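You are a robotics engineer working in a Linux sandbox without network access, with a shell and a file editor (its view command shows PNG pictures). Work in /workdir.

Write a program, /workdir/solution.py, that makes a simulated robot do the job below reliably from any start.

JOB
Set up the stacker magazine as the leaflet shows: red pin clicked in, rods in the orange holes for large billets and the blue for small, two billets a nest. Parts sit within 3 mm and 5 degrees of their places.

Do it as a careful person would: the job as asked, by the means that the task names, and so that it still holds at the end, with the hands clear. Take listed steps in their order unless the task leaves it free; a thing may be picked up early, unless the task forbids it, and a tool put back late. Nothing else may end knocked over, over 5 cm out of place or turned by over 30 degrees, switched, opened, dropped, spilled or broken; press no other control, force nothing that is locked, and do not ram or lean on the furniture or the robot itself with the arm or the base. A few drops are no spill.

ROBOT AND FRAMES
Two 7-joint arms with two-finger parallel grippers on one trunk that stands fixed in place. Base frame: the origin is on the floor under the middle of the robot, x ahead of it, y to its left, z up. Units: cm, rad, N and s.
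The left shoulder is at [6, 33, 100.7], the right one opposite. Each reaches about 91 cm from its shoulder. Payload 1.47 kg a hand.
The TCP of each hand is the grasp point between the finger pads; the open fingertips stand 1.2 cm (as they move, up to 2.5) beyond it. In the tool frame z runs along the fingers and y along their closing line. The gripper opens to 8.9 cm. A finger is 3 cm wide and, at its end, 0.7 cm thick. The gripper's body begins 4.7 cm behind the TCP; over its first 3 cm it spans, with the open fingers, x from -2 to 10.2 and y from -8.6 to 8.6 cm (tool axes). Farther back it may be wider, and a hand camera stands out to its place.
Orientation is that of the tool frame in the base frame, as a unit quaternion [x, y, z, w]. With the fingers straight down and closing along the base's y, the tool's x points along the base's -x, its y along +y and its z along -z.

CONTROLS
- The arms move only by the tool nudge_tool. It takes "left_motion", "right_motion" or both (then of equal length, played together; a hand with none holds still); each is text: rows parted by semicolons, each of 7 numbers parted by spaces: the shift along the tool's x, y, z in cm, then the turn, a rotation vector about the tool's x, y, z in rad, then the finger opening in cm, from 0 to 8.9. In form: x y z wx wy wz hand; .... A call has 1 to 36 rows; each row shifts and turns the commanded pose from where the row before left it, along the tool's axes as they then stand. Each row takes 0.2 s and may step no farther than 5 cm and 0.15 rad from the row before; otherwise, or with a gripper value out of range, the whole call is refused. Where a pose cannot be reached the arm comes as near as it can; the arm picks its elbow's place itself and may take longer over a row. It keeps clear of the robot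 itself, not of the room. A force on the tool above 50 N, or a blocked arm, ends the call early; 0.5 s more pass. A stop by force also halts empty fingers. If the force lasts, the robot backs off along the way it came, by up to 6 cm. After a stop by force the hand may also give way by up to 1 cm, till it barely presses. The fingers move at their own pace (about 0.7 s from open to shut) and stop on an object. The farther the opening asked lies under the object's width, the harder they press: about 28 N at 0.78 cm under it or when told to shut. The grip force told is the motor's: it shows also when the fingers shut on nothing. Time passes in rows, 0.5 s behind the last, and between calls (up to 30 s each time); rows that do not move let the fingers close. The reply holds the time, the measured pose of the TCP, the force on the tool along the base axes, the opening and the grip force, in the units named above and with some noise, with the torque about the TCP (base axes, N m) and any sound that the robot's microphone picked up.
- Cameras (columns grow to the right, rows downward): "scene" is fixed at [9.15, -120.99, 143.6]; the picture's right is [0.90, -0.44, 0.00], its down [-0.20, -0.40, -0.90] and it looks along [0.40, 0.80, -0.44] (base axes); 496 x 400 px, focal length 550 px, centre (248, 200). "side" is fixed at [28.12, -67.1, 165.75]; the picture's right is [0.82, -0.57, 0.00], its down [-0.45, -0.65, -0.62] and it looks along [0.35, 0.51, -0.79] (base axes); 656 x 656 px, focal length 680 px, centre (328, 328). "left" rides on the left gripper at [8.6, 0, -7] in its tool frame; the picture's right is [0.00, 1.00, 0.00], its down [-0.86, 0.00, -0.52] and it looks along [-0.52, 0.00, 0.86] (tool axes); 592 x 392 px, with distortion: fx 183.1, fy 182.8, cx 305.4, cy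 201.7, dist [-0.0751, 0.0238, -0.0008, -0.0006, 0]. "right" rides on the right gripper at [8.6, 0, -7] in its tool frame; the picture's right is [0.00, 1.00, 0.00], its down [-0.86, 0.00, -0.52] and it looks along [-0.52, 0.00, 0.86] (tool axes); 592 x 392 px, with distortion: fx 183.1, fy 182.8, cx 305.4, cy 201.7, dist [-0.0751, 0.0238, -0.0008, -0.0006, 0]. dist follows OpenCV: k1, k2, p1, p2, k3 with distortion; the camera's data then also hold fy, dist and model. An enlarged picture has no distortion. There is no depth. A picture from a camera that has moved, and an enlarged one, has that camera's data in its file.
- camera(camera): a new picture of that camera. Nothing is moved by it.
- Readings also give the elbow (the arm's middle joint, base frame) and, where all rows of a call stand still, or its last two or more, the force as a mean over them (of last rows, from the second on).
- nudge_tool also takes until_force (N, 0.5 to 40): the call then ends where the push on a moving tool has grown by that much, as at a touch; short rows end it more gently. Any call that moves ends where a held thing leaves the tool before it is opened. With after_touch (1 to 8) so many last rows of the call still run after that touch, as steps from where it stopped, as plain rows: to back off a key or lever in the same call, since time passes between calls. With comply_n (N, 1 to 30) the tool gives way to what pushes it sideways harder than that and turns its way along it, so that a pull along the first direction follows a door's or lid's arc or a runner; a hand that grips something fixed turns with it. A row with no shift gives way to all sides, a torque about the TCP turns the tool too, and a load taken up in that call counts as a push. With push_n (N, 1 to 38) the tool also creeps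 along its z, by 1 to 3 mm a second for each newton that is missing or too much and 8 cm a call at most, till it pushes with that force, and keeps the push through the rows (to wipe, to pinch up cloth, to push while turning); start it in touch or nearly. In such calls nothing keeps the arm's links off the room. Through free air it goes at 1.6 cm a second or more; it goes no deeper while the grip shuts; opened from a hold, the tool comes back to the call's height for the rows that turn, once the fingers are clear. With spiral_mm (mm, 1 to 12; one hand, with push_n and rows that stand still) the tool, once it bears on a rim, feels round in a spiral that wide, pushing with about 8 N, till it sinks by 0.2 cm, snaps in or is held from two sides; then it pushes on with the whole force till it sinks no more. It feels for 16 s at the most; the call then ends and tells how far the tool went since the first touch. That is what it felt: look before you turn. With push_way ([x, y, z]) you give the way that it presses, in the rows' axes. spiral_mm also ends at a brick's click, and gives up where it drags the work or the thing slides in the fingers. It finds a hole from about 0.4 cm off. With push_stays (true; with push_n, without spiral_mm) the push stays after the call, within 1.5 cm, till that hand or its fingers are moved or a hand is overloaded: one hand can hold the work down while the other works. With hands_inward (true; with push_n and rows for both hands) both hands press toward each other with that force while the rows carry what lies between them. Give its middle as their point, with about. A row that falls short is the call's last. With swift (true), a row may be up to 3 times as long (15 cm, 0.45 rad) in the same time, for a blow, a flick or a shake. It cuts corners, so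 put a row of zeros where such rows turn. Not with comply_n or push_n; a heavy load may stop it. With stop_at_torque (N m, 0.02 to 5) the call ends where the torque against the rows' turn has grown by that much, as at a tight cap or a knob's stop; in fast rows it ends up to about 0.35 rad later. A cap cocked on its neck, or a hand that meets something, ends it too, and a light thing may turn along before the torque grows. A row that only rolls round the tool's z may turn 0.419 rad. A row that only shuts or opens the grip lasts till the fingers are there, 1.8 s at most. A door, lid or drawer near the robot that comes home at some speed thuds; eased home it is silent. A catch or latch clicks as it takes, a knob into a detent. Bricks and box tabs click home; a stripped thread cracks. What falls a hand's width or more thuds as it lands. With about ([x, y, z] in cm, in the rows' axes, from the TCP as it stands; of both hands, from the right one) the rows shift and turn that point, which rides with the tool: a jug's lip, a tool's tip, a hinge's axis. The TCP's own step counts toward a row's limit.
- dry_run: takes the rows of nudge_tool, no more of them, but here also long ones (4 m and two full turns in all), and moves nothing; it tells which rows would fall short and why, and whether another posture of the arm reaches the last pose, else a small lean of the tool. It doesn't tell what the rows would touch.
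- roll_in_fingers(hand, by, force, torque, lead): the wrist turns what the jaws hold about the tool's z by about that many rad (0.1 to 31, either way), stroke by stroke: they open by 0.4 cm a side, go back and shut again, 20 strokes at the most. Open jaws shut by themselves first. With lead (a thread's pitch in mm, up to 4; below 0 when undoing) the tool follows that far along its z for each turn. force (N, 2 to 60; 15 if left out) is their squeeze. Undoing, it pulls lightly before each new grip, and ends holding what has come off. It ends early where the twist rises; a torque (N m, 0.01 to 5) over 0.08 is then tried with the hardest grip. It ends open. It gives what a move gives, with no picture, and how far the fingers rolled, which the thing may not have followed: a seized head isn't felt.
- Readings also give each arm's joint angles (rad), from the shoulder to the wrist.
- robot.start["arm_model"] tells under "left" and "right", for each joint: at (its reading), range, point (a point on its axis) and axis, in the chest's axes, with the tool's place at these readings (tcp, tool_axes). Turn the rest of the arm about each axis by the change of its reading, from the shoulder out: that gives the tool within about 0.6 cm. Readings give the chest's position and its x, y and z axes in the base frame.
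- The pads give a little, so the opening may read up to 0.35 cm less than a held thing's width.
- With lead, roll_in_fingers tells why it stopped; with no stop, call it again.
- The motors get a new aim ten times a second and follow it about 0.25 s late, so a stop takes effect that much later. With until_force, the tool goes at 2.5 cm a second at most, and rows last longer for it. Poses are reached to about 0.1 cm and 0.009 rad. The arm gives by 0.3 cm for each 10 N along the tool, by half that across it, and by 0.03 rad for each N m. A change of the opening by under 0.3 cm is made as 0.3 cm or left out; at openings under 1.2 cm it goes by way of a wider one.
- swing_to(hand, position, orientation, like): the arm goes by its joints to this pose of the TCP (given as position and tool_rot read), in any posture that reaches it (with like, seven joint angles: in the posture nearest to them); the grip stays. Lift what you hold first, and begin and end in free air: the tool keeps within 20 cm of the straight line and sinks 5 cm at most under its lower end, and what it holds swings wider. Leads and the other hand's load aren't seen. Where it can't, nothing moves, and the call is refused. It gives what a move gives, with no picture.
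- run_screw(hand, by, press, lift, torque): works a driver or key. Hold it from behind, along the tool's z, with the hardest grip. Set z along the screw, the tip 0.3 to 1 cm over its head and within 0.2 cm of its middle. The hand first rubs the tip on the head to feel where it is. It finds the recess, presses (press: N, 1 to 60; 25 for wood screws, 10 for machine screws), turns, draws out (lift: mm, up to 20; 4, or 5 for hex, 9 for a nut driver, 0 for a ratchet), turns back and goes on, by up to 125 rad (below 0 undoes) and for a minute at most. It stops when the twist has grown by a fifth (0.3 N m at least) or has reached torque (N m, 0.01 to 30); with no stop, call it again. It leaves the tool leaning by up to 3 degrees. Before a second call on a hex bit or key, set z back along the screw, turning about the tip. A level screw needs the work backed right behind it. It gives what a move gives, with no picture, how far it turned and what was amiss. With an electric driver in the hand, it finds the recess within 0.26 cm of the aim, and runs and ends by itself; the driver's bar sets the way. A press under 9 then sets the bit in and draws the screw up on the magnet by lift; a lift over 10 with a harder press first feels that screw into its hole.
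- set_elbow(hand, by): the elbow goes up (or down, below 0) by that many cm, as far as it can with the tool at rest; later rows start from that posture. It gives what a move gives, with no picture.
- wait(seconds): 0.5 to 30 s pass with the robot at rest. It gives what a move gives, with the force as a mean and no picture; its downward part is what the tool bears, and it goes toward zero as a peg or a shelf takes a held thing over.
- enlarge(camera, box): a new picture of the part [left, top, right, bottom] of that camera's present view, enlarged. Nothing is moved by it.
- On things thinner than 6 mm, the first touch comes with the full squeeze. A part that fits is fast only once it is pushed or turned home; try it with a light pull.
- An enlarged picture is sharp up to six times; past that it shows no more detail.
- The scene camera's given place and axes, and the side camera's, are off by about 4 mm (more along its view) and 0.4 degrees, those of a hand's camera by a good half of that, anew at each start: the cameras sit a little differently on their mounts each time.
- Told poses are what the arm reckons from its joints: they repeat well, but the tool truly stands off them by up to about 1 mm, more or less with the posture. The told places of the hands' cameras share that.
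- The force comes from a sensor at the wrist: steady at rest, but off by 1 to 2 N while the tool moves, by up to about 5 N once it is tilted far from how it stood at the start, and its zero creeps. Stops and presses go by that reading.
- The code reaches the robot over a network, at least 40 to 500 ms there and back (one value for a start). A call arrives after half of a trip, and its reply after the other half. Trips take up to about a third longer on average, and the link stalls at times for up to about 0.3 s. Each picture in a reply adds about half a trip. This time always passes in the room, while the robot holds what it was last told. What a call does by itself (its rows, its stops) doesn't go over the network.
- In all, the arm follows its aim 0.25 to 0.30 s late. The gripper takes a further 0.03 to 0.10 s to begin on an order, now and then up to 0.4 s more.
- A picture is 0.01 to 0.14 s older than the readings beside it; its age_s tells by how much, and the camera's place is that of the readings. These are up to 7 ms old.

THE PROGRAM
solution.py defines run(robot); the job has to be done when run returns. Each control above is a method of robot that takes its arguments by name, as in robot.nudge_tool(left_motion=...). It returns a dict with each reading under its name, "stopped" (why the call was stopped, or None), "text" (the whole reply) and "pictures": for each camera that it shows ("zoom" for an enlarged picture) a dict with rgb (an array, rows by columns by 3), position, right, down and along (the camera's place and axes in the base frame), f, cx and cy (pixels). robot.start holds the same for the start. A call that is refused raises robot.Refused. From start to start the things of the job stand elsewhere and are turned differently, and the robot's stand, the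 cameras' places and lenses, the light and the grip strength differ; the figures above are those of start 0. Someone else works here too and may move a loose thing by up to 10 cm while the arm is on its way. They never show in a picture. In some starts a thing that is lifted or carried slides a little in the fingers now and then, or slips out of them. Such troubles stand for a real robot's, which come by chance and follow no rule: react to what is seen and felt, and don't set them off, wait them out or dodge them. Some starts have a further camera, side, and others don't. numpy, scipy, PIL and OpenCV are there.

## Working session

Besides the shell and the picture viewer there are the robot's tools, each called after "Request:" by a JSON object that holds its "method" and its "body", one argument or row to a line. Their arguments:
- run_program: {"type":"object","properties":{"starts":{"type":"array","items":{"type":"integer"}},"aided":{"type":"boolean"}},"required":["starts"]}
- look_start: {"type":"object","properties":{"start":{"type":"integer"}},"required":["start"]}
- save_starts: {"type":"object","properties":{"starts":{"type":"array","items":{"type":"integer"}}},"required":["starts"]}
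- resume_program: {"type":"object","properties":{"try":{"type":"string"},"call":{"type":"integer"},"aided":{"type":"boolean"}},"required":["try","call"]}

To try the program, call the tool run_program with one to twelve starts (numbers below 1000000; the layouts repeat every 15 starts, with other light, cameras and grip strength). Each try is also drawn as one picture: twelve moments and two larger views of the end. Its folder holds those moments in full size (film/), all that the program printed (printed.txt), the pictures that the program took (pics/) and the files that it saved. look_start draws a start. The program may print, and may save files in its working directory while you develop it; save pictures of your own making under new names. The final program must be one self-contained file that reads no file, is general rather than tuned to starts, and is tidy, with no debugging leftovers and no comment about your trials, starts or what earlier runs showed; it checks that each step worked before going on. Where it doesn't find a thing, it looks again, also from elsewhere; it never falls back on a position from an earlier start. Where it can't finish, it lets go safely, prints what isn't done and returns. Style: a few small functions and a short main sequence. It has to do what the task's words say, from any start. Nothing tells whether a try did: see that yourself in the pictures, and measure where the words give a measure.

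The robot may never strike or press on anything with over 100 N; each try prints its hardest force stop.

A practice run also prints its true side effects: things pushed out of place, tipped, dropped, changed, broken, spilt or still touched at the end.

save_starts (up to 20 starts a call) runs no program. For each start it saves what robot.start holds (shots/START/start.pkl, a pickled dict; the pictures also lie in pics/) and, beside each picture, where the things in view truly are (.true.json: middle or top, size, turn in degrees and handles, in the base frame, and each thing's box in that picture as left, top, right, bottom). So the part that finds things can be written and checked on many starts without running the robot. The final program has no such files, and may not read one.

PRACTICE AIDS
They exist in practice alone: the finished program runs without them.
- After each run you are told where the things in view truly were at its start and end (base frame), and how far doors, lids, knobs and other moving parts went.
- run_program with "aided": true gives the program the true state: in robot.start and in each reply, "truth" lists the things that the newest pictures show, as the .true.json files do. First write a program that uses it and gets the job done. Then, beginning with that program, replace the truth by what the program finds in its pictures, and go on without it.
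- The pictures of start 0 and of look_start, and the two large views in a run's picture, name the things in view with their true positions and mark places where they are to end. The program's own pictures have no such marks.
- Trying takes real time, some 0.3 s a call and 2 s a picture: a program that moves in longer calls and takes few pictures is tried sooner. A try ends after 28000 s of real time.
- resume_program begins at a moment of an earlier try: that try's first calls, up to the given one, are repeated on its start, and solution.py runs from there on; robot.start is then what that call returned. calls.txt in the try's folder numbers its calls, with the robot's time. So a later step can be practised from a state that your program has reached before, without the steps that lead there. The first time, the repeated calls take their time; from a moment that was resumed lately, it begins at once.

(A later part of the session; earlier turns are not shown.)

```bash
cd /workdir; wc -l src/*.py
```

```text
  119 src/a_head.py
  206 src/b_vision.py
  156 src/c_world.py
  181 src/d_arm.py
  259 src/e_plan.py
  174 src/f_find.py
  385 src/g_act.py
 1480 total
```

```bash
cd /workdir; cat src/a_head.py src/d_arm.py
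```

```text
"""Sets up the stacker magazine: the red pin, four guide rods a nest, then two layers of billets."""
import math
from collections import Counter
from contextlib import contextmanager, suppress
from copy import copy
from dataclasses import dataclass, replace
from functools import cache
from itertools import product

import cv2
import numpy as np
from scipy.ndimage import label, median_filter, minimum_filter
from scipy.optimize import least_squares
from scipy.spatial.transform import Rotation
from scipy.stats import siegelslopes

DEG = math.pi / 180
UP = np.array([0.0, 0.0, 1.0])

# Sizes of the fixtures in cm; points on them are counted from their middles.
PLATE_SIZE, RACK_SIZE = (16.0, 35.9, 3.2), (28.0, 14.3, 2.5)
NESTS = np.array([(0, 11.5), (0, 0), (0, -11.5)])
ORANGE = 3.335 * np.array([(1, 0), (0, 1), (0, -1), (-1, 0)])
BLUE = 2.535 * math.sqrt(0.5) * np.array([(1, 1), (1, -1), (-1, 1), (-1, -1)])
RINGS = [(nest + hole, warmth) for nest in NESTS for holes, warmth in ((ORANGE, 1), (BLUE, -1)) for hole in holes]
RED_HOLE, LABEL = (-5.8, 5.75), (-6.1, 0.0)
TABS = [(x, y) for x in (-5.0, 5.0) for y in (-19.2, 19.2)]
RACK_HOLES = [(4.6 * i, 4.6 * j) for i in (-1.5, -0.5, 0.5, 1.5) for j in (-1, 0, 1)]
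SPARE_HOLE = (-11.6, 0.0)
HOLE_DEPTH, RACK_DEPTH, PIN_SHAFT = 2.0, 2.1, 1.8
BENCH_END, WALL = 59.5, 67.0
# The pin's head, collar and shaft: paint (1 red, 2 grey) and outline as (distance from the head's end, radius).
PIN_OUTLINE = [(1, [(0, 0.95), (0.3, 1.2), (1.75, 1.2), (2.0, 1.0)]), (1, [(2.0, 0.85), (2.8, 0.85)]),
               (2, [(2.8, 0.5), (4.6, 0.5)])]


@dataclass(frozen=True)
class Kind:
    """A sort of round part. Its grips, best first, are (distance of the pads from its top, its width there)."""
    name: str
    count: int
    radius: float
    length: float
    grips: tuple


PIN = Kind("pin", 1, 1.2, 4.6, ((0.3, 2.4), (-0.25, 2.4), (1.2, 2.4), (5.0, 1.0)))
ROD = Kind("rod", 12, 0.6, 9.0, ((1.1, 1.2), (2.8, 1.2), (4.5, 1.2)))
LARGE = Kind("large billet", 4, 2.6, 4.0, ((0.5, 5.2), (2.0, 5.2)))
SMALL = Kind("small billet", 2, 1.8, 4.0, ((0.3, 3.6), (2.0, 3.6)))
KINDS = (PIN, ROD, LARGE, SMALL)
HOLES = {LARGE: ORANGE, SMALL: BLUE}


@dataclass(eq=False)
class Part:
    """A part, or a place for one: the middle of its top (the pin's head) and the way from foot to top."""
    kind: Kind
    top: np.ndarray
    axis: np.ndarray

    @property
    def lying(self):
        return abs(self.axis[2]) < 0.98

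    @property
    def true(self):
        """Whether it stands upright or lies level, so that its slope is known exactly."""
        return abs(self.axis[2]) in (0, 1)

    @property
    def middle(self):
        return self.top - self.axis * self.kind.length / 2

    @property
    def bearing(self):
        return math.atan2(self.axis[1], self.axis[0])

    @property
    def half_height(self):
        return abs(self.axis[2]) * self.kind.length / 2 + math.hypot(*self.axis[:2]) * self.kind.radius

    @property
    def block(self):
        shape = (self.kind.length / 2, self.kind.radius, 0) if self.lying else (0, 0, self.kind.radius)
        return *(self.middle + self.half_height * UP), self.bearing, *shape

    def flipped(self):
        return Part(self.kind, self.top - self.axis * self.kind.length, -self.axis)


class Trouble(Exception):
    """A step that did not work."""


def heading(yaw):
    return np.stack([np.cos(yaw), np.sin(yaw), np.zeros_like(yaw)], -1)


def unit(vectors):
    return vectors / np.linalg.norm(vectors, axis=-1, keepdims=True)


def turned(points, yaw):
    return np.asarray(points) @ [[math.cos(yaw), math.sin(yaw)], [-math.sin(yaw), math.cos(yaw)]]


def on(pose, point, height=0.0):
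    """The place in the base frame of a point on a fixture whose top has the pose (x, y, z, yaw)."""
    return np.append(pose[:2] + turned(point, pose[3]), pose[2] + height)


def at_height(place, height):
    return np.append(place[:2], height)


def apart(a, b):
    return math.dist(a[:2], b[:2])


# ---------------------------------------------------------------- the arms

WIDE, NARROW = [130, 85, 480, 317], [155, 100, 455, 300]  # boxes of a hand's picture that are enlarged
WIDEST, WRIST = 8.9, 24.66  # the widest opening; how far the wrist lies behind the TCP
USUAL, LEVEL = 30 * DEG, 55 * DEG  # tilts: where the camera looks straight down; beyond which the hand counts as level
FINGER = ((0, 0, 5), (0.7, 0, 0.9), (1.45, 1.3, 1.8), (1.7, 3.3, 1.7))  # faces: thickness, start from the tip, length


def frame(yaw, tilt):
    """Tool axes of a hand that points down, leant by tilt towards yaw, the side that its camera is on."""
    ahead, c, s = heading(yaw), np.cos(tilt)[..., None], np.sin(tilt)[..., None]
    return np.stack([c * ahead + s * UP, np.cross(ahead, UP), s * ahead - c * UP], -1)


def wrapped(angle):
    return (angle + math.pi) % (2 * math.pi) - math.pi


def fingertip(opening):
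    """How far the fingertips stand beyond the TCP."""
    return np.interp(opening, [0, 2.4, 3.6, 5.2, 7, 8.9], [2.5, 2.53, 2.48, 2.26, 1.85, 1.22])


def patch(corner, along, across):
    """Points that cover a parallelogram."""
    counts = [math.ceil(np.linalg.norm(side) / 0.9) + 1 for side in (along, across)]
    return np.array([np.add(corner, np.multiply(along, a) + np.multiply(across, b))
                     for a in np.linspace(0, 1, counts[0]) for b in np.linspace(0, 1, counts[1])])


@cache
def hand_points(opening):
    """Points on the hand in the tool frame: those of the fingers, and those of the rest."""
    y, z, elbow = opening / 2, fingertip(opening), 5.3 + 0.37 * opening
    finger = np.concatenate([patch((-1.5, y + thickness, z - back), (3, 0, 0), (0, 0, -length))
                             for thickness, back, length in FINGER])
    link = patch((-0.6, y + 1.7, z - 4.5), (1.2, 0, 0), (0, elbow - y - 1.7, 0.8 - z))
    rest = [patch((x0, -half, z0), (x1 - x0, 0, z1 - z0), (0, 2 * half, 0)) for x0, z0, x1, z1, half in (
        (2.4, -4.4, -2.4, -4.4, 5), (-2.4, -4.4, -3.7, -14.5, 5), (-5.6, -8.2, -5.6, -12.3, 1.7),
        (-4.7, -14.5, -4.7, -29, 3.5), (2.4, -4.7, 10.2, -4.7, 1.7), (10.2, -4.7, 10.8, -9, 1.7))]
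    return np.concatenate([finger, finger * (1, -1, 1)]), np.concatenate([link, link * (1, -1, 1), *rest])


class Arm:
    """One arm: its last readings, its kinematics, its moves and its camera."""

    def __init__(self, robot, side):
        self.robot, self.side, self.sign = robot, side, 1 if side == "left" else -1
        self.model = {name: np.array(values) for name, values in robot.start["arm_model"][side].items()}
        self.chest = np.array(robot.start["chest position"]), np.transpose(robot.start["chest axes"])
        self.shoulder = self.links(self.model["at"])[0][1]
        self.mount, self.opening, self.heard = np.zeros(6), WIDEST, ""
        self.keep_from(self.shoulder[1] + 15)
        self.read(robot.start)

    def keep_from(self, wall):
        """Sets the y of the wall on the left, and a resting place that is clear of it and of the other arm."""
        self.wall = wall if self.side == "left" else math.inf
        self.home = np.array([34, min(self.shoulder[1], self.wall - 23), self.shoulder[2] + 7])

    def read(self, reply):
        self.stopped, self.heard = reply.get("stopped"), self.heard + (reply.get("heard") or "")
        self.tcp, self.force, self.joints = (np.array(reply[f"{self.side}_{name}"], float)
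                                             for name in ("position", "contact_force", "joint angles"))
        self.width = reply[self.side + "_width"]
        self.axes = Rotation.from_quat(reply[self.side + "_tool_rot"]).as_matrix()
        self.reply = reply  #DEV

    @property
    def gripping(self):
        return self.width > self.opening + 0.3

    def azimuth(self, place):
        return math.atan2(place[1] - self.shoulder[1], place[0] - self.shoulder[0])

    def spare_reach(self, tcp, axes):
        """How much farther the arm could stretch in that pose; 0 where the wrist is too near the wall's door handle."""
        wrist = tcp - WRIST * axes[:, 2]
        along, across, aside = (wrist - self.shoulder) @ axes[:, ::-1]
        clear = wrist[1] < self.wall - np.interp(wrist[0], (64, 68), (20, 14))
        return (64.9 - math.hypot(along, math.hypot(across, aside) - 7.63)) * clear

    def links(self, joints):
        """At some joint angles: a point on each joint followed by the TCP, and the tool's axes."""
        (shift, turn), points = self.chest, []
        rotations = Rotation.from_rotvec(self.model["axis"] * (joints - self.model["at"])[:, None]).as_matrix()
        for point, rotation in zip(self.model["point"], rotations):
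            points.append(turn @ point + shift)
            turn = turn @ rotation
            shift = points[-1] - turn @ point
        return points + [turn @ self.model["tcp"] + shift], turn @ self.model["tool_axes"].T

    def posture(self, tcp, axes, guess):
        """Joint angles for a pose: the arm twisted about as guessed, and its bulging forearm clear of the wall."""
        def misfit(joints):
            points, seen = self.links(joints)
            elbow = points[3][1] - self.wall + np.interp(points[3][0], (8, 20), (16, 21))
            twist = (joints - guess)[[2, 4]] * (0.15, 0.1)
            return [*(points[7] - tcp), *(30 * (seen - axes).ravel()), *twist, 0.08 * max(elbow, 0)]

        limits = self.model["range"].T * 0.97
        return least_squares(misfit, np.clip(guess, *limits), bounds=limits).x

    def play(self, steps, **options):
        """Plays steps of the tool; tells whether they ran to their end."""
        rows = "; ".join(" ".join(f"{v:.5f}" for v in (*step, self.opening)) for step in steps)
        self.read(self.robot.nudge_tool(**{self.side + "_motion": rows}, **options))
        note_move(self, options)  #DEV
        return not self.stopped

    def stay(self, rows=1, **options):
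        return self.play([np.zeros(6)] * rows, **options)

    def grip(self, opening):
        self.opening = float(np.clip(opening, 0, WIDEST))
        self.stay()

    def spread(self, opening=WIDEST):
        if abs(self.opening - opening) > 0.2:
            self.grip(opening)

    def move(self, tcp, axes=None, stride=3.5, **options):
        """Goes a short way straight to a pose; tells whether it got there."""
        turn = np.zeros(3) if axes is None else Rotation.from_matrix(self.axes.T @ axes).as_rotvec()
        count = math.ceil(max(np.linalg.norm(tcp - self.tcp) / stride, np.linalg.norm(turn) / 0.12, 1))
        step = self.axes.T @ (tcp - self.tcp) / count
        steps = [(*Rotation.from_rotvec(-turn * n / count).apply(step), *turn / count) for n in range(count)]
        return self.play(steps + [np.zeros(6)], **options) and np.linalg.norm(tcp - self.tcp) < 0.8

    def rise(self, height):
        return self.tcp[2] > height - 0.5 or self.move(at_height(self.tcp, height))

    def swing(self, tcp, axes, joints, halvings=3):
        """Goes by the joints to a posture, in stages where the hand would sag or stray from the straight line."""
        middle, chord = (self.joints + joints) / 2, (self.tcp + tcp) / 2
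        points, between = self.links(middle)
        if halvings and (apart(points[7], chord) > 3 or points[7][2] < min(self.tcp[2], tcp[2]) - 0.8):
            self.swing(chord, between, self.posture(chord, between, middle), halvings - 1)
            return self.swing(tcp, axes, joints, halvings - 1)
        try:
            self.read(self.robot.swing_to(hand=self.side, position=tcp.tolist(), like=joints.tolist(),
                                          orientation=Rotation.from_matrix(axes).as_quat().tolist()))
            note_move(self, dict(swing=round(float(np.abs(joints - self.joints).max()), 2)))  #DEV
        except self.robot.Refused:
            note('REFUSED', tcp, joints, self.joints)  #DEV
            self.move(tcp, axes)
        if self.stopped or math.dist(tcp, self.tcp) > 3:
            raise Trouble(f"the {self.side} hand was stopped on its way")

    def travel(self, tcp, yaw, tilt):
        """Goes to a pose that is high enough for nothing to be in the way; it rises first."""
        axes = frame(yaw, tilt)
        if np.linalg.norm(tcp - self.tcp) + 20 * np.linalg.norm(axes - self.axes) > 3:
            self.rise(min(tcp[2], self.home[2] - 13))
            azimuth = self.azimuth(tcp - WRIST * axes[:, 2])
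            guess = [-self.sign * azimuth, 0.3, 0, 1.8, 0, 1.3 - 1.6 * tilt, self.sign * wrapped(yaw - azimuth)]
            self.swing(tcp, axes, self.posture(tcp, axes, guess))

    def park(self):
        self.travel(self.home, 0.0, 0.0)

    def shot(self, box=NARROW):
        return note_shot(self, s := self.robot.enlarge(camera=self.side, box=box)["pictures"]["zoom"]) or s  #DEV
        return self.robot.enlarge(camera=self.side, box=box)["pictures"]["zoom"]

    def look(self):
        return View(self.shot(), self.mount)


def busy_first(arms):
    """The arms, beginning with the one that is away from its resting place."""
    return sorted(arms, key=lambda arm: -apart(arm.tcp, arm.home))


def make_way(arms, arm):
    """Parks the other arm."""
    for other in arms:
        if other is not arm:
            other.park()
```

```bash
cd /workdir; cat src/e_plan.py src/c_world.py
```

```text
# ---------------------------------------------------------------- choosing how to take and put a part

STANDING_TILTS, LYING_TILTS = (20, 25, 30, 40, 50), (-25, -15, 5, 20, 30, 45, 55)  # of the hand, in degrees


@dataclass(eq=False)
class Hold:
    """How a part sits in the hand: the point on its axis that lies depth below its top, and that axis (tool frame)."""
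    point: np.ndarray
    axis: np.ndarray
    depth: float
    width: float
    opening: float
    yaw: float
    tilt: float
    cost: float
    exact: bool

    @property
    def top(self):
        return self.point + self.depth * self.axis

    @property
    def loose(self):
        return self.width + 0.9


@dataclass
class Pose:
    """The hand's yaw and tilt at a part, and how far the hand is above where the hold would have it."""
    cost: float
    yaw: float = 0.0
    tilt: float = 0.0
    rise: float = 0.0

    @property
    def axes(self):
        return frame(self.yaw, self.tilt)

    def tcp(self, hold, part):
        return part.top - hold.depth * part.axis - self.axes @ hold.point + self.rise * UP


@dataclass
class Move:
    """One part's way: the arm and hold that take it, and the place that it is put in."""
    cost: float
    arm: Arm
    hold: Hold
    part: Part
    taking: Pose
    place: Part = None
    putting: Pose = None

    @property
    def grip_tcp(self):
        return self.taking.tcp(self.hold, self.part)


def carry_height(bench, kind=None):
    """The height of the TCP at which a hand, and what it holds, passes over everything."""
    return bench.height + 17 + (3.8 if kind is ROD else 0)


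def hold_of(part, yaw, tilt, depth, width, cost, offset=0.0):
    """The hold with the pads' middle at a depth below the part's top, or as near to that as the floor allows."""
    axes, point = frame(yaw, tilt), part.top - depth * part.axis
    tcp = point + offset - 1.1 * axes[:, 2]
    fingers = hand_points(width)[0] @ axes.T
    if part.lying:
        under = unit(part.axis[2] * part.axis - UP)
        tcp -= under * max(0, np.max((tcp + fingers - point) @ under) - part.kind.radius - 0.3)
    tcp[2] += max(0, part.middle[2] - part.half_height + 0.25 - tcp[2] - fingers[:, 2].min())
    axis, opening = axes.T @ part.axis, min(1.5 * width + 0.9, width + 2.2)
    skew = math.asin(abs(axis[1])) if abs(axis[1]) < 0.83 else None
    if skew is not None:
        # The closing pads turn a part that lies askew between them straight.
        axis, opening = unit(axis * (1, 0, 1)), max(opening, width / math.cos(skew) + 0.8 + 3 * math.tan(skew))
    return Hold(axes.T @ (point - tcp), axis, depth, width, opening, yaw, tilt, cost, part.true and (skew or 0) < 0.5)


def holds(bench, part):
    """The ways to hold a part: across it, or end to end if it lies and is short."""
    kind = part.kind
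    if not part.lying:
        tilts = STANDING_TILTS if part.axis[2] > 0 else (65,)
        return [hold_of(part, 0, tilt * DEG, *kind.grips[0], 0) for tilt in tilts]
    skews = (0, -12, 12, -24, 24, -38, 38, -52, 52)[:9 if kind is ROD else 3]
    found = []
    for (rank, (depth, width)), turn, skew, tilt in product(enumerate(kind.grips), (0, 180), skews, LYING_TILTS):
        if abs(skew) < 30 or depth > 2:
            # Slanted fingertips touch little of a thin part, which then swings between them or escapes.
            slant = max(abs(tilt) - 20, 0) * (0.6 if depth > kind.length else 0.5 * (kind is ROD and tilt < 0))
            cost = 0.4 * rank + 0.1 * abs(skew) + slant
            found.append(hold_of(part, part.bearing + (turn + skew) * DEG, tilt * DEG, depth, width, cost))
    if kind is ROD:
        found += [replace(hold, opening=hold.width + 0.8, cost=hold.cost + 2) for hold in found
                  if abs(math.sin(hold.yaw - part.bearing)) < 0.01]
    for yaw in np.append(part.bearing + np.array([90, -90]) * DEG, bench.plate[3] + np.arange(4) * 90 * DEG):
        skew = abs(heading(yaw) @ part.axis)
        if skew < 0.5 and kind.length < 6 and part.true:
            for tilt, shift in product((0, 15, 20), np.arange(-1.2, 1.3, 0.2)):
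                hold = hold_of(part, yaw, tilt * DEG, kind.length / 2, round(kind.length + 0.5 * skew, 1),
                               3 + 2 * skew + 10 * abs(shift), shift * heading(yaw))
                foot = hold.top - kind.length * hold.axis
                if abs(foot[0]) < 1.8 and foot[2] < fingertip(hold.width):
                    found.append(hold)
    if kind in (LARGE, SMALL):
        found += [hold_of(part, part.bearing + turn * DEG, tilt * DEG, kind.length / 2, kind.length, 8, lift * UP)
                  for turn, tilt, lift in product((90, -90), (0, 15, 30), np.multiply((0.5, 0.8, 0.95), kind.radius))]
    return found


def orientations(bench, hold, place):
    """The yaws and tilts at which a part in that hold stands or lies as it should."""
    pitch = math.atan2(hold.axis[0], -hold.axis[2])
    for tilt in {round(wrapped(tilt), 5) for tilt in (hold.tilt, *(pitch + np.arange(4) * 90 * DEG))}:
        axis = frame(0.0, tilt) @ hold.axis
        if -31 * DEG < tilt < 81 * DEG and abs(axis[2] - place.axis[2]) < (0.1 if place.lying else 1e-6):
            if abs(hold.axis[1]) < 0.5 or abs(tilt - hold.tilt) < 1e-3:
                yaws = ([place.bearing - math.atan2(axis[1], axis[0])] if place.lying
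                        else bench.plate[3] + np.arange(48) * 7.5 * DEG)
                yield from ((yaw, tilt) for yaw in yaws)


def best_pose(arm, bench, hold, part, choices, opening, slack=0.0):
    """Of some yaws and tilts, the hand's best pose for having a part at its place, or up to slack above it."""
    azimuth, poses = arm.azimuth(part.top), []
    for yaw, tilt in choices:
        pose = Pose(0, yaw, tilt)
        turn, axes, tcp = wrapped(yaw - azimuth), pose.axes, pose.tcp(hold, part)
        above = at_height(tcp, carry_height(bench, part.kind))
        spare = min(arm.spare_reach(tcp, axes), arm.spare_reach(above, axes) + 0.5)
        if spare > 1 and abs(turn) < (0.9 if tilt > LEVEL else 2.8):
            poses.append(Pose(0.4 * turn ** 2 + 1.5 * abs(tilt - USUAL) + 3 / min(spare, 6), azimuth + turn, tilt))
    if not poses:
        return Pose(math.inf)
    blocks = [block for block in bench.blocks() if apart(block, part.top) < 32 + block[5]]
    fingers, body = hand_points(opening)
    points = np.concatenate([fingers, hand_points(hold.width)[0], body])
    margin = np.where(np.arange(len(points)) < 2 * len(fingers), 0, 0.4)
    best = Pose(math.inf)
    for rise in np.arange(0, slack + 0.1, 0.25)[::-1]:
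        for pose in sorted(poses, key=lambda pose: pose.cost):
            if pose.cost + 3 * rise + 1 / 1.2 >= best.cost:
                break
            hand = pose.tcp(hold, part) + rise * UP + points @ pose.axes.T
            room = min(np.min(bench.clearance(hand, blocks) - margin) + bench.leeway, 1.2)
            cost = pose.cost + 3 * rise + 1 / max(room, 0.01)
            if room <= 0.1 or np.min(hand[:, 2] - margin) < bench.height + 0.15:
                poses.remove(pose)
            elif cost < best.cost:
                best = Pose(cost, pose.yaw, pose.tilt, rise)
    return best


def takings(arms, bench, parts):
    """All ways to take one of the parts. Ways that have failed cost more; a hand leaves to the other its near rods."""
    parts = parts + [part.flipped() for part in parts if part.lying and part.kind is not PIN]
    for part in parts:
        for arm, hold in product(arms, holds(bench, part)):
            choices = [(hold.yaw, hold.tilt)] if part.lying else orientations(bench, hold, part)
            pose = best_pose(arm, bench.without(part), hold, part, choices, hold.opening)
            if pose.cost < math.inf:
                move = Move(pose.cost + hold.cost, arm, hold, part, pose)
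                move.cost += 4 * bench.failures(move.grip_tcp, 0.5)
                move.cost -= 0.1 * apart(part.top, arm.shoulder * (1, -1, 1)) * (part.kind is ROD and not part.lying)
                yield move


def slack_at(bench, place):
    """How far above its place a part may be let go: a billet as soon as the rods guide it."""
    if place.kind in (LARGE, SMALL) and bench.on_plate(place):
        return bench.plate[2] - HOLE_DEPTH + ROD.length - 1.2 - (place.top[2] - place.kind.length)
    return 0.75 if place.lying else 0.0


def best_move(bench, moves, place):
    """The best of some ways to take a part, completed by a way to put it in that place; or None."""
    best, known = None, {}
    for move in sorted(moves, key=lambda move: move.cost):
        hold = move.hold
        if best and move.cost + 1.3 > best.cost:
            break
        if hold.exact or bench.floor(place.middle) == bench.height:
            key = (move.arm, hold.tilt, hold.depth, *hold.point.round(2), *hold.axis.round(2))
            if key not in known:
                known[key] = best_pose(move.arm, bench.without(move.part), hold, place,
                                       orientations(bench, hold, place), hold.loose, slack_at(bench, place))
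            if move.cost + known[key].cost < (best.cost if best else math.inf):
                best = replace(move, cost=move.cost + known[key].cost, place=place, putting=known[key])
    return best


def resting_places(bench, kind):
    """Free places where a part can be put down to be taken anew: standing first, and far from the bench's edge."""
    spots = [on(bench.plate, (-14.5, y), -PLATE_SIZE[2]) for y in sorted(range(-24, 25, 4), key=abs)]
    standing = [on(bench.rack, hole, -RACK_DEPTH) for hole in RACK_HOLES] if kind is ROD else spots
    if kind is PIN:
        standing, spots = [], [on(bench.plate, (-3.5, -5.75))] + spots
    places = [Part(kind, foot + kind.length * UP, UP) for foot in standing]
    places += [Part(kind, spot + kind.radius * UP + axis * kind.length / 2, axis)
               for spot in spots for axis in heading(np.radians([0, 45, -45, 90, -90, 135, -135]))]
    for place in places:
        spine = place.top - np.outer(np.linspace(0, 1, 5) * kind.length, place.axis)
        blocks = [block for block in bench.blocks() if block[2] > bench.floor(place.middle)]
        if bench.clearance(spine - place.lying * kind.radius * UP, blocks).min() > kind.radius + 1.5:
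            yield place


def detour(arms, bench, moves, goal, stages=2):
    """The best of some ways to take a part, on to a resting place from which the goal can be reached; or None."""
    found = []
    for place in resting_places(bench, goal.kind) if moves and stages else ():
        first = (stages > 1 or not place.lying) and best_move(bench, moves, place)
        onward = first and plan(arms, bench.without(first.part), [place], goal, (stages - 1) * place.lying)
        if onward:
            found.append((first.cost + onward.cost + 4 * (bench.floor(place.middle) == bench.height), first))
        if len(found) == 4:
            break
    return min(found, key=lambda item: item[0], default=(0, None))[1]


def plan(arms, bench, parts, goal, stages=2):
    """The best move of one of the parts, to the goal or else towards it; or None."""
    moves = list(takings(arms, bench, parts))
    return best_move(bench, moves, goal) or detour(arms, bench, moves, goal, stages)


def rolling(arms, bench, billet):
    """The best way to lap the shut fingers over a lying billet, to roll it in line with the plate; or None."""
    kind, others, moves = billet.kind, bench.without(billet), []
    for turn, lap in product((90, -90), (3.5, 2.5, 1.5, 0.8)):
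        end = billet.middle - lap * heading(billet.bearing + turn * DEG)
        inwards = abs(end[0] - bench.plate[0]) < abs(billet.middle[0] - bench.plate[0])
        if inwards and others.clearance(end, others.blocks()) > kind.radius - 1:
            for arm, skew, tilt, shift in product(arms, (0, -15, 15, -30, 30), (45 * DEG, 55 * DEG), (0, -1.2, 1.2)):
                yaw, point = billet.bearing + (turn + skew) * DEG, (-1.5 - kind.radius, 0, fingertip(0) - lap)
                hold = Hold(np.array(point), billet.axis @ frame(yaw, tilt), kind.length / 2 + shift, 0, 0, yaw, tilt,
                            0.05 * abs(skew) + abs(shift) - 3 * lap, False)
                pose = best_pose(arm, others, hold, billet, [(yaw, tilt)], 0.0)
                moves.append(Move(pose.cost + hold.cost, arm, hold, billet, pose))
    return min((move for move in moves if move.cost < math.inf), key=lambda move: move.cost, default=None)


def rods_in_the_way(arms, bench, part, goal):
    """The fewest placed rods that have to go for a fallen part to be taken out from among them."""
    rods = [rod for rod in bench.placed if rod.kind is ROD]
    bare = bench.without(*rods)

    def met(move):
        hand = np.concatenate([*hand_points(move.hold.opening), hand_points(move.hold.width)[0]])
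        return [rod for rod in rods if distance_to(rod.block, move.grip_tcp + hand @ move.taking.axes.T).min() < 0.55]

    moves = [replace(move, cost=move.cost + 5 * len(met(move))) for move in takings(arms, bare, [part])]
    move = detour(arms, bare, moves, goal)
    return met(move) if move else []


# ---------------------------------------------------------------- the bench

def distance_to(block, points):
    """How far each point is from an upright block: (x, y, top, yaw, half length, half width, radius of corners)."""
    x, y, top, yaw, length, width, radius = block
    along, across = np.moveaxis(np.abs(turned(points[..., :2] - (x, y), -yaw)) - (length, width), -1, 0)
    aside = np.hypot(np.maximum(along, 0), np.maximum(across, 0)) + np.minimum(np.maximum(along, across), 0)
    return np.maximum(aside - radius, points[..., 2] - top)


class Bench:
    """What is known to be on the bench: the fixtures' poses, the loose and the placed parts, and where grips failed."""

    def __init__(self, plate):
        self.plate, self.rack = plate, None
        self.height = plate[2] - PLATE_SIZE[2]
        self.leaflet = (np.zeros(1), np.full(1, 1e3))
        self.loose, self.placed, self.failed = [], [], []
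        self.leeway = 0.0  # by how much a hand may come nearer to things than usual

    def missing(self, kind):
        """How many parts of a kind are not accounted for."""
        return kind.count - sum(part.kind is kind for part in self.loose + self.placed)

    def failures(self, place, reach):
        """How often a grip has failed near a place."""
        return sum(math.dist(place, tcp) < reach for tcp in self.failed)

    def forget(self, part):
        self.loose, self.placed = ([other for other in parts if math.dist(other.middle, part.middle) > 0.7]
                                   for parts in (self.loose, self.placed))

    def without(self, *parts):
        """The bench as it would be with those parts taken away."""
        bench = copy(self)
        for part in parts:
            bench.forget(part)
        return bench

    def note_placed(self, goals):
        """Counts the loose parts that sit in one of the goals as placed."""
        for goal, part in product(goals, self.loose):
            if part.kind is goal.kind and math.dist(part.top, goal.top) < 0.7:
                self.forget(part)
                self.placed.append(goal)

    def on_plate(self, part):
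        return self.floor(part.middle) == self.plate[2]

    def fixtures(self):
        """The plate, the rack and the plate's tabs as blocks."""
        blocks = [(*pose, size[0] / 2, size[1] / 2, 0) for pose, size in
                  ((self.plate, PLATE_SIZE), (self.rack, RACK_SIZE)) if pose is not None]
        return blocks + [(*on(self.plate, tab, 0.7 - PLATE_SIZE[2]), self.plate[3], 1.2, 1.4, 0) for tab in TABS]

    def blocks(self):
        return self.fixtures() + [part.block for part in self.loose + self.placed]

    def clearance(self, points, blocks):
        """How far each point is from the blocks, the wall and the leaflet, which leans back from its foot."""
        x, y, z = np.moveaxis(points, -1, 0)
        room = np.interp(y, *self.leaflet) + (z - self.height) * math.tan(20 * DEG) - x - 0.5
        room = np.minimum(room, self.plate[1] + WALL - 1 - y)
        return np.min([room, *(distance_to(block, points) for block in blocks)], 0)

    def has_room_for(self, part):
        """Whether a part that was seen can be a further one, and not a known one seen at another depth."""
        known = self.loose + self.placed
        return (self.clearance(part.middle, [other.block for other in known]) > min(part.kind.radius - 0.4, 1.2)
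                and all(math.dist(part.top, other.top) > 3.1 for other in known))

    def floor(self, places):
        """The height of the bench, plate or rack under a place or an array of them."""
        feet = places * (1, 1, 0) + self.height * UP
        tops = [np.where(distance_to(block, feet) < 0, block[2], self.height) for block in self.fixtures()[:2]]
        return np.max(tops, 0)

    def hidden(self, view, places):
        """Which of some places lie behind the plate or the rack."""
        behind = np.zeros(places.shape[:-1], bool)
        for block in self.fixtures()[:2]:
            if block[2] > places[..., 2].max():
                behind |= distance_to(block, view.towards(places, block[2] - 0.01)) < 0
        return behind


def leaflet_foot(views, bench):
    """For each y, the x at which the white leaflet behind the plate begins: on a line, and far off past its ends."""
    places = grid(on(bench.plate, (22, 0), -PLATE_SIZE[2]), (14, 45), 0.5)
    white = np.zeros(places.shape[:2], np.uint8)
    for view in views:
        plain = np.nanmedian(view.colours(grid(at_height(view.origin, bench.height), 18, 1)).min(-1))
        white |= view.colours(places).min(-1) > plain + 0.45
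    _, labels, stats, _ = cv2.connectedComponentsWithStats(white)
    behind_plate = np.bincount(labels[:, 60:-60].ravel(), minlength=len(stats))
    behind_plate[0] = 0
    white = (labels == behind_plate.argmax()) & (behind_plate.max() > 50)
    ys, foot = places[0, :, 1], np.where(white.any(0), places[white.argmax(0), 0, 0], 1e3)
    line = np.polyval(siegelslopes(foot[60:-60], ys[60:-60]), ys)
    stretches, _ = label(median_filter(foot, 9) < line + 1.2)
    along = (stretches > 0) & np.isin(stretches, stretches[60:-60])
    return ys, minimum_filter(np.where(along, line, 1e3), 5)


def redness(colours):
    """Red less green, for its brightness: about 0.1 on the bench and 0.6 on the pin."""
    return np.nan_to_num(np.tanh((colours[..., 0] - colours[..., 1]) / 2))


def pin_shadow(view, pin, centre, step, size):
    """The pin as the view would show it on a level grid round the centre: masks of its red and its grey."""
    side = np.cross(pin.axis, UP) if pin.lying else np.array([1.0, 0, 0])
    circle = heading(np.arange(24) * 15 * DEG)[:, :2] @ [side, np.cross(pin.axis, side)]
    image = np.zeros((2 * size + 1,) * 2, np.uint8)
    for paint, outline in PIN_OUTLINE[::1 if (view.origin - pin.middle) @ pin.axis < 0 else -1]:
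        points = np.concatenate([pin.top - depth * pin.axis + radius * circle for depth, radius in outline])
        cells = (view.towards(points, centre[2]) - centre)[:, 1::-1] / step + size
        cv2.fillConvexPoly(image, cv2.convexHull(np.int32(cells * 16)), paint, shift=4)
    return np.float32(np.dstack([image == 1, image == 2]))


def fit_pin(view, bench, poses):
    """Shifts each of some poses of the pin to fit the colours; gives the best overlap (0 to 1) and that pin."""
    step, size, centre = 0.05, 75, poses[0].top - 1.3 * poses[0].axis
    places = grid(centre, 5.5, step)
    colours = view.colours(places)
    ring = np.linalg.norm(view.towards(places, bench.plate[2]) - on(bench.plate, RED_HOLE), axis=-1) < 1.3
    shown = ~(ring | bench.hidden(view, places) | np.isnan(colours[..., 0]))
    red = np.clip((redness(colours) - 0.27) / 0.08, -1, 1) * shown
    coolness, blue = np.nan_to_num([colours[..., 2] - colours[..., 0], colours[..., 2]])
    steely = np.maximum(coolness - np.median(coolness) - 0.12, blue - np.median(blue) - 0.35)
    grey = np.clip(steely / 0.1, -1, 1) * shown
    evidence, found = np.float32(np.dstack([red, 0.6 * grey])), []
    for pin in poses:
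        score = cv2.matchTemplate(evidence, pin_shadow(view, pin, centre, step, size), cv2.TM_CCORR)
        found.append((score.max(), replace(pin, top=pin.top + places[size:-size, size:-size][peak(score)] - centre)))
    score, pin = max(found, key=lambda item: item[0])
    return score / (max(np.sum(red > 0), 4.5 / step ** 2) + 1 / step ** 2), pin


def loose_pin(view, bench, guess):
    """The pin, lying or standing on its head, whose red is near the guess: overlap and pin."""
    floor = np.append(guess[:2], bench.floor(guess))
    poses = [Part(PIN, floor + PIN.radius * UP + 1.3 * axis, axis) for axis in heading(np.arange(120) * 3 * DEG)]
    return fit_pin(view, bench, poses + [Part(PIN, floor, -UP)])


def pins_in(view, bench):
    """The red patches of a view that could be the pin, as (overlap, pin)."""
    places = grid(on(bench.plate, (0, 0), PIN.radius - PLATE_SIZE[2]), (35, 75), 0.2)
    red = (redness(view.colours(places)) > 0.3) & (bench.clearance(places, []) > 0)
    _, labels, stats, _ = cv2.connectedComponentsWithStats(np.uint8(red))
    patches = [places[labels == n].mean(0) for n, area in enumerate(stats[:, 4] * 0.2 ** 2) if 2.5 < area < 20]
    return [loose_pin(view, bench, view.towards(patch, bench.floor(patch) + PIN.radius)) for patch in patches]
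```

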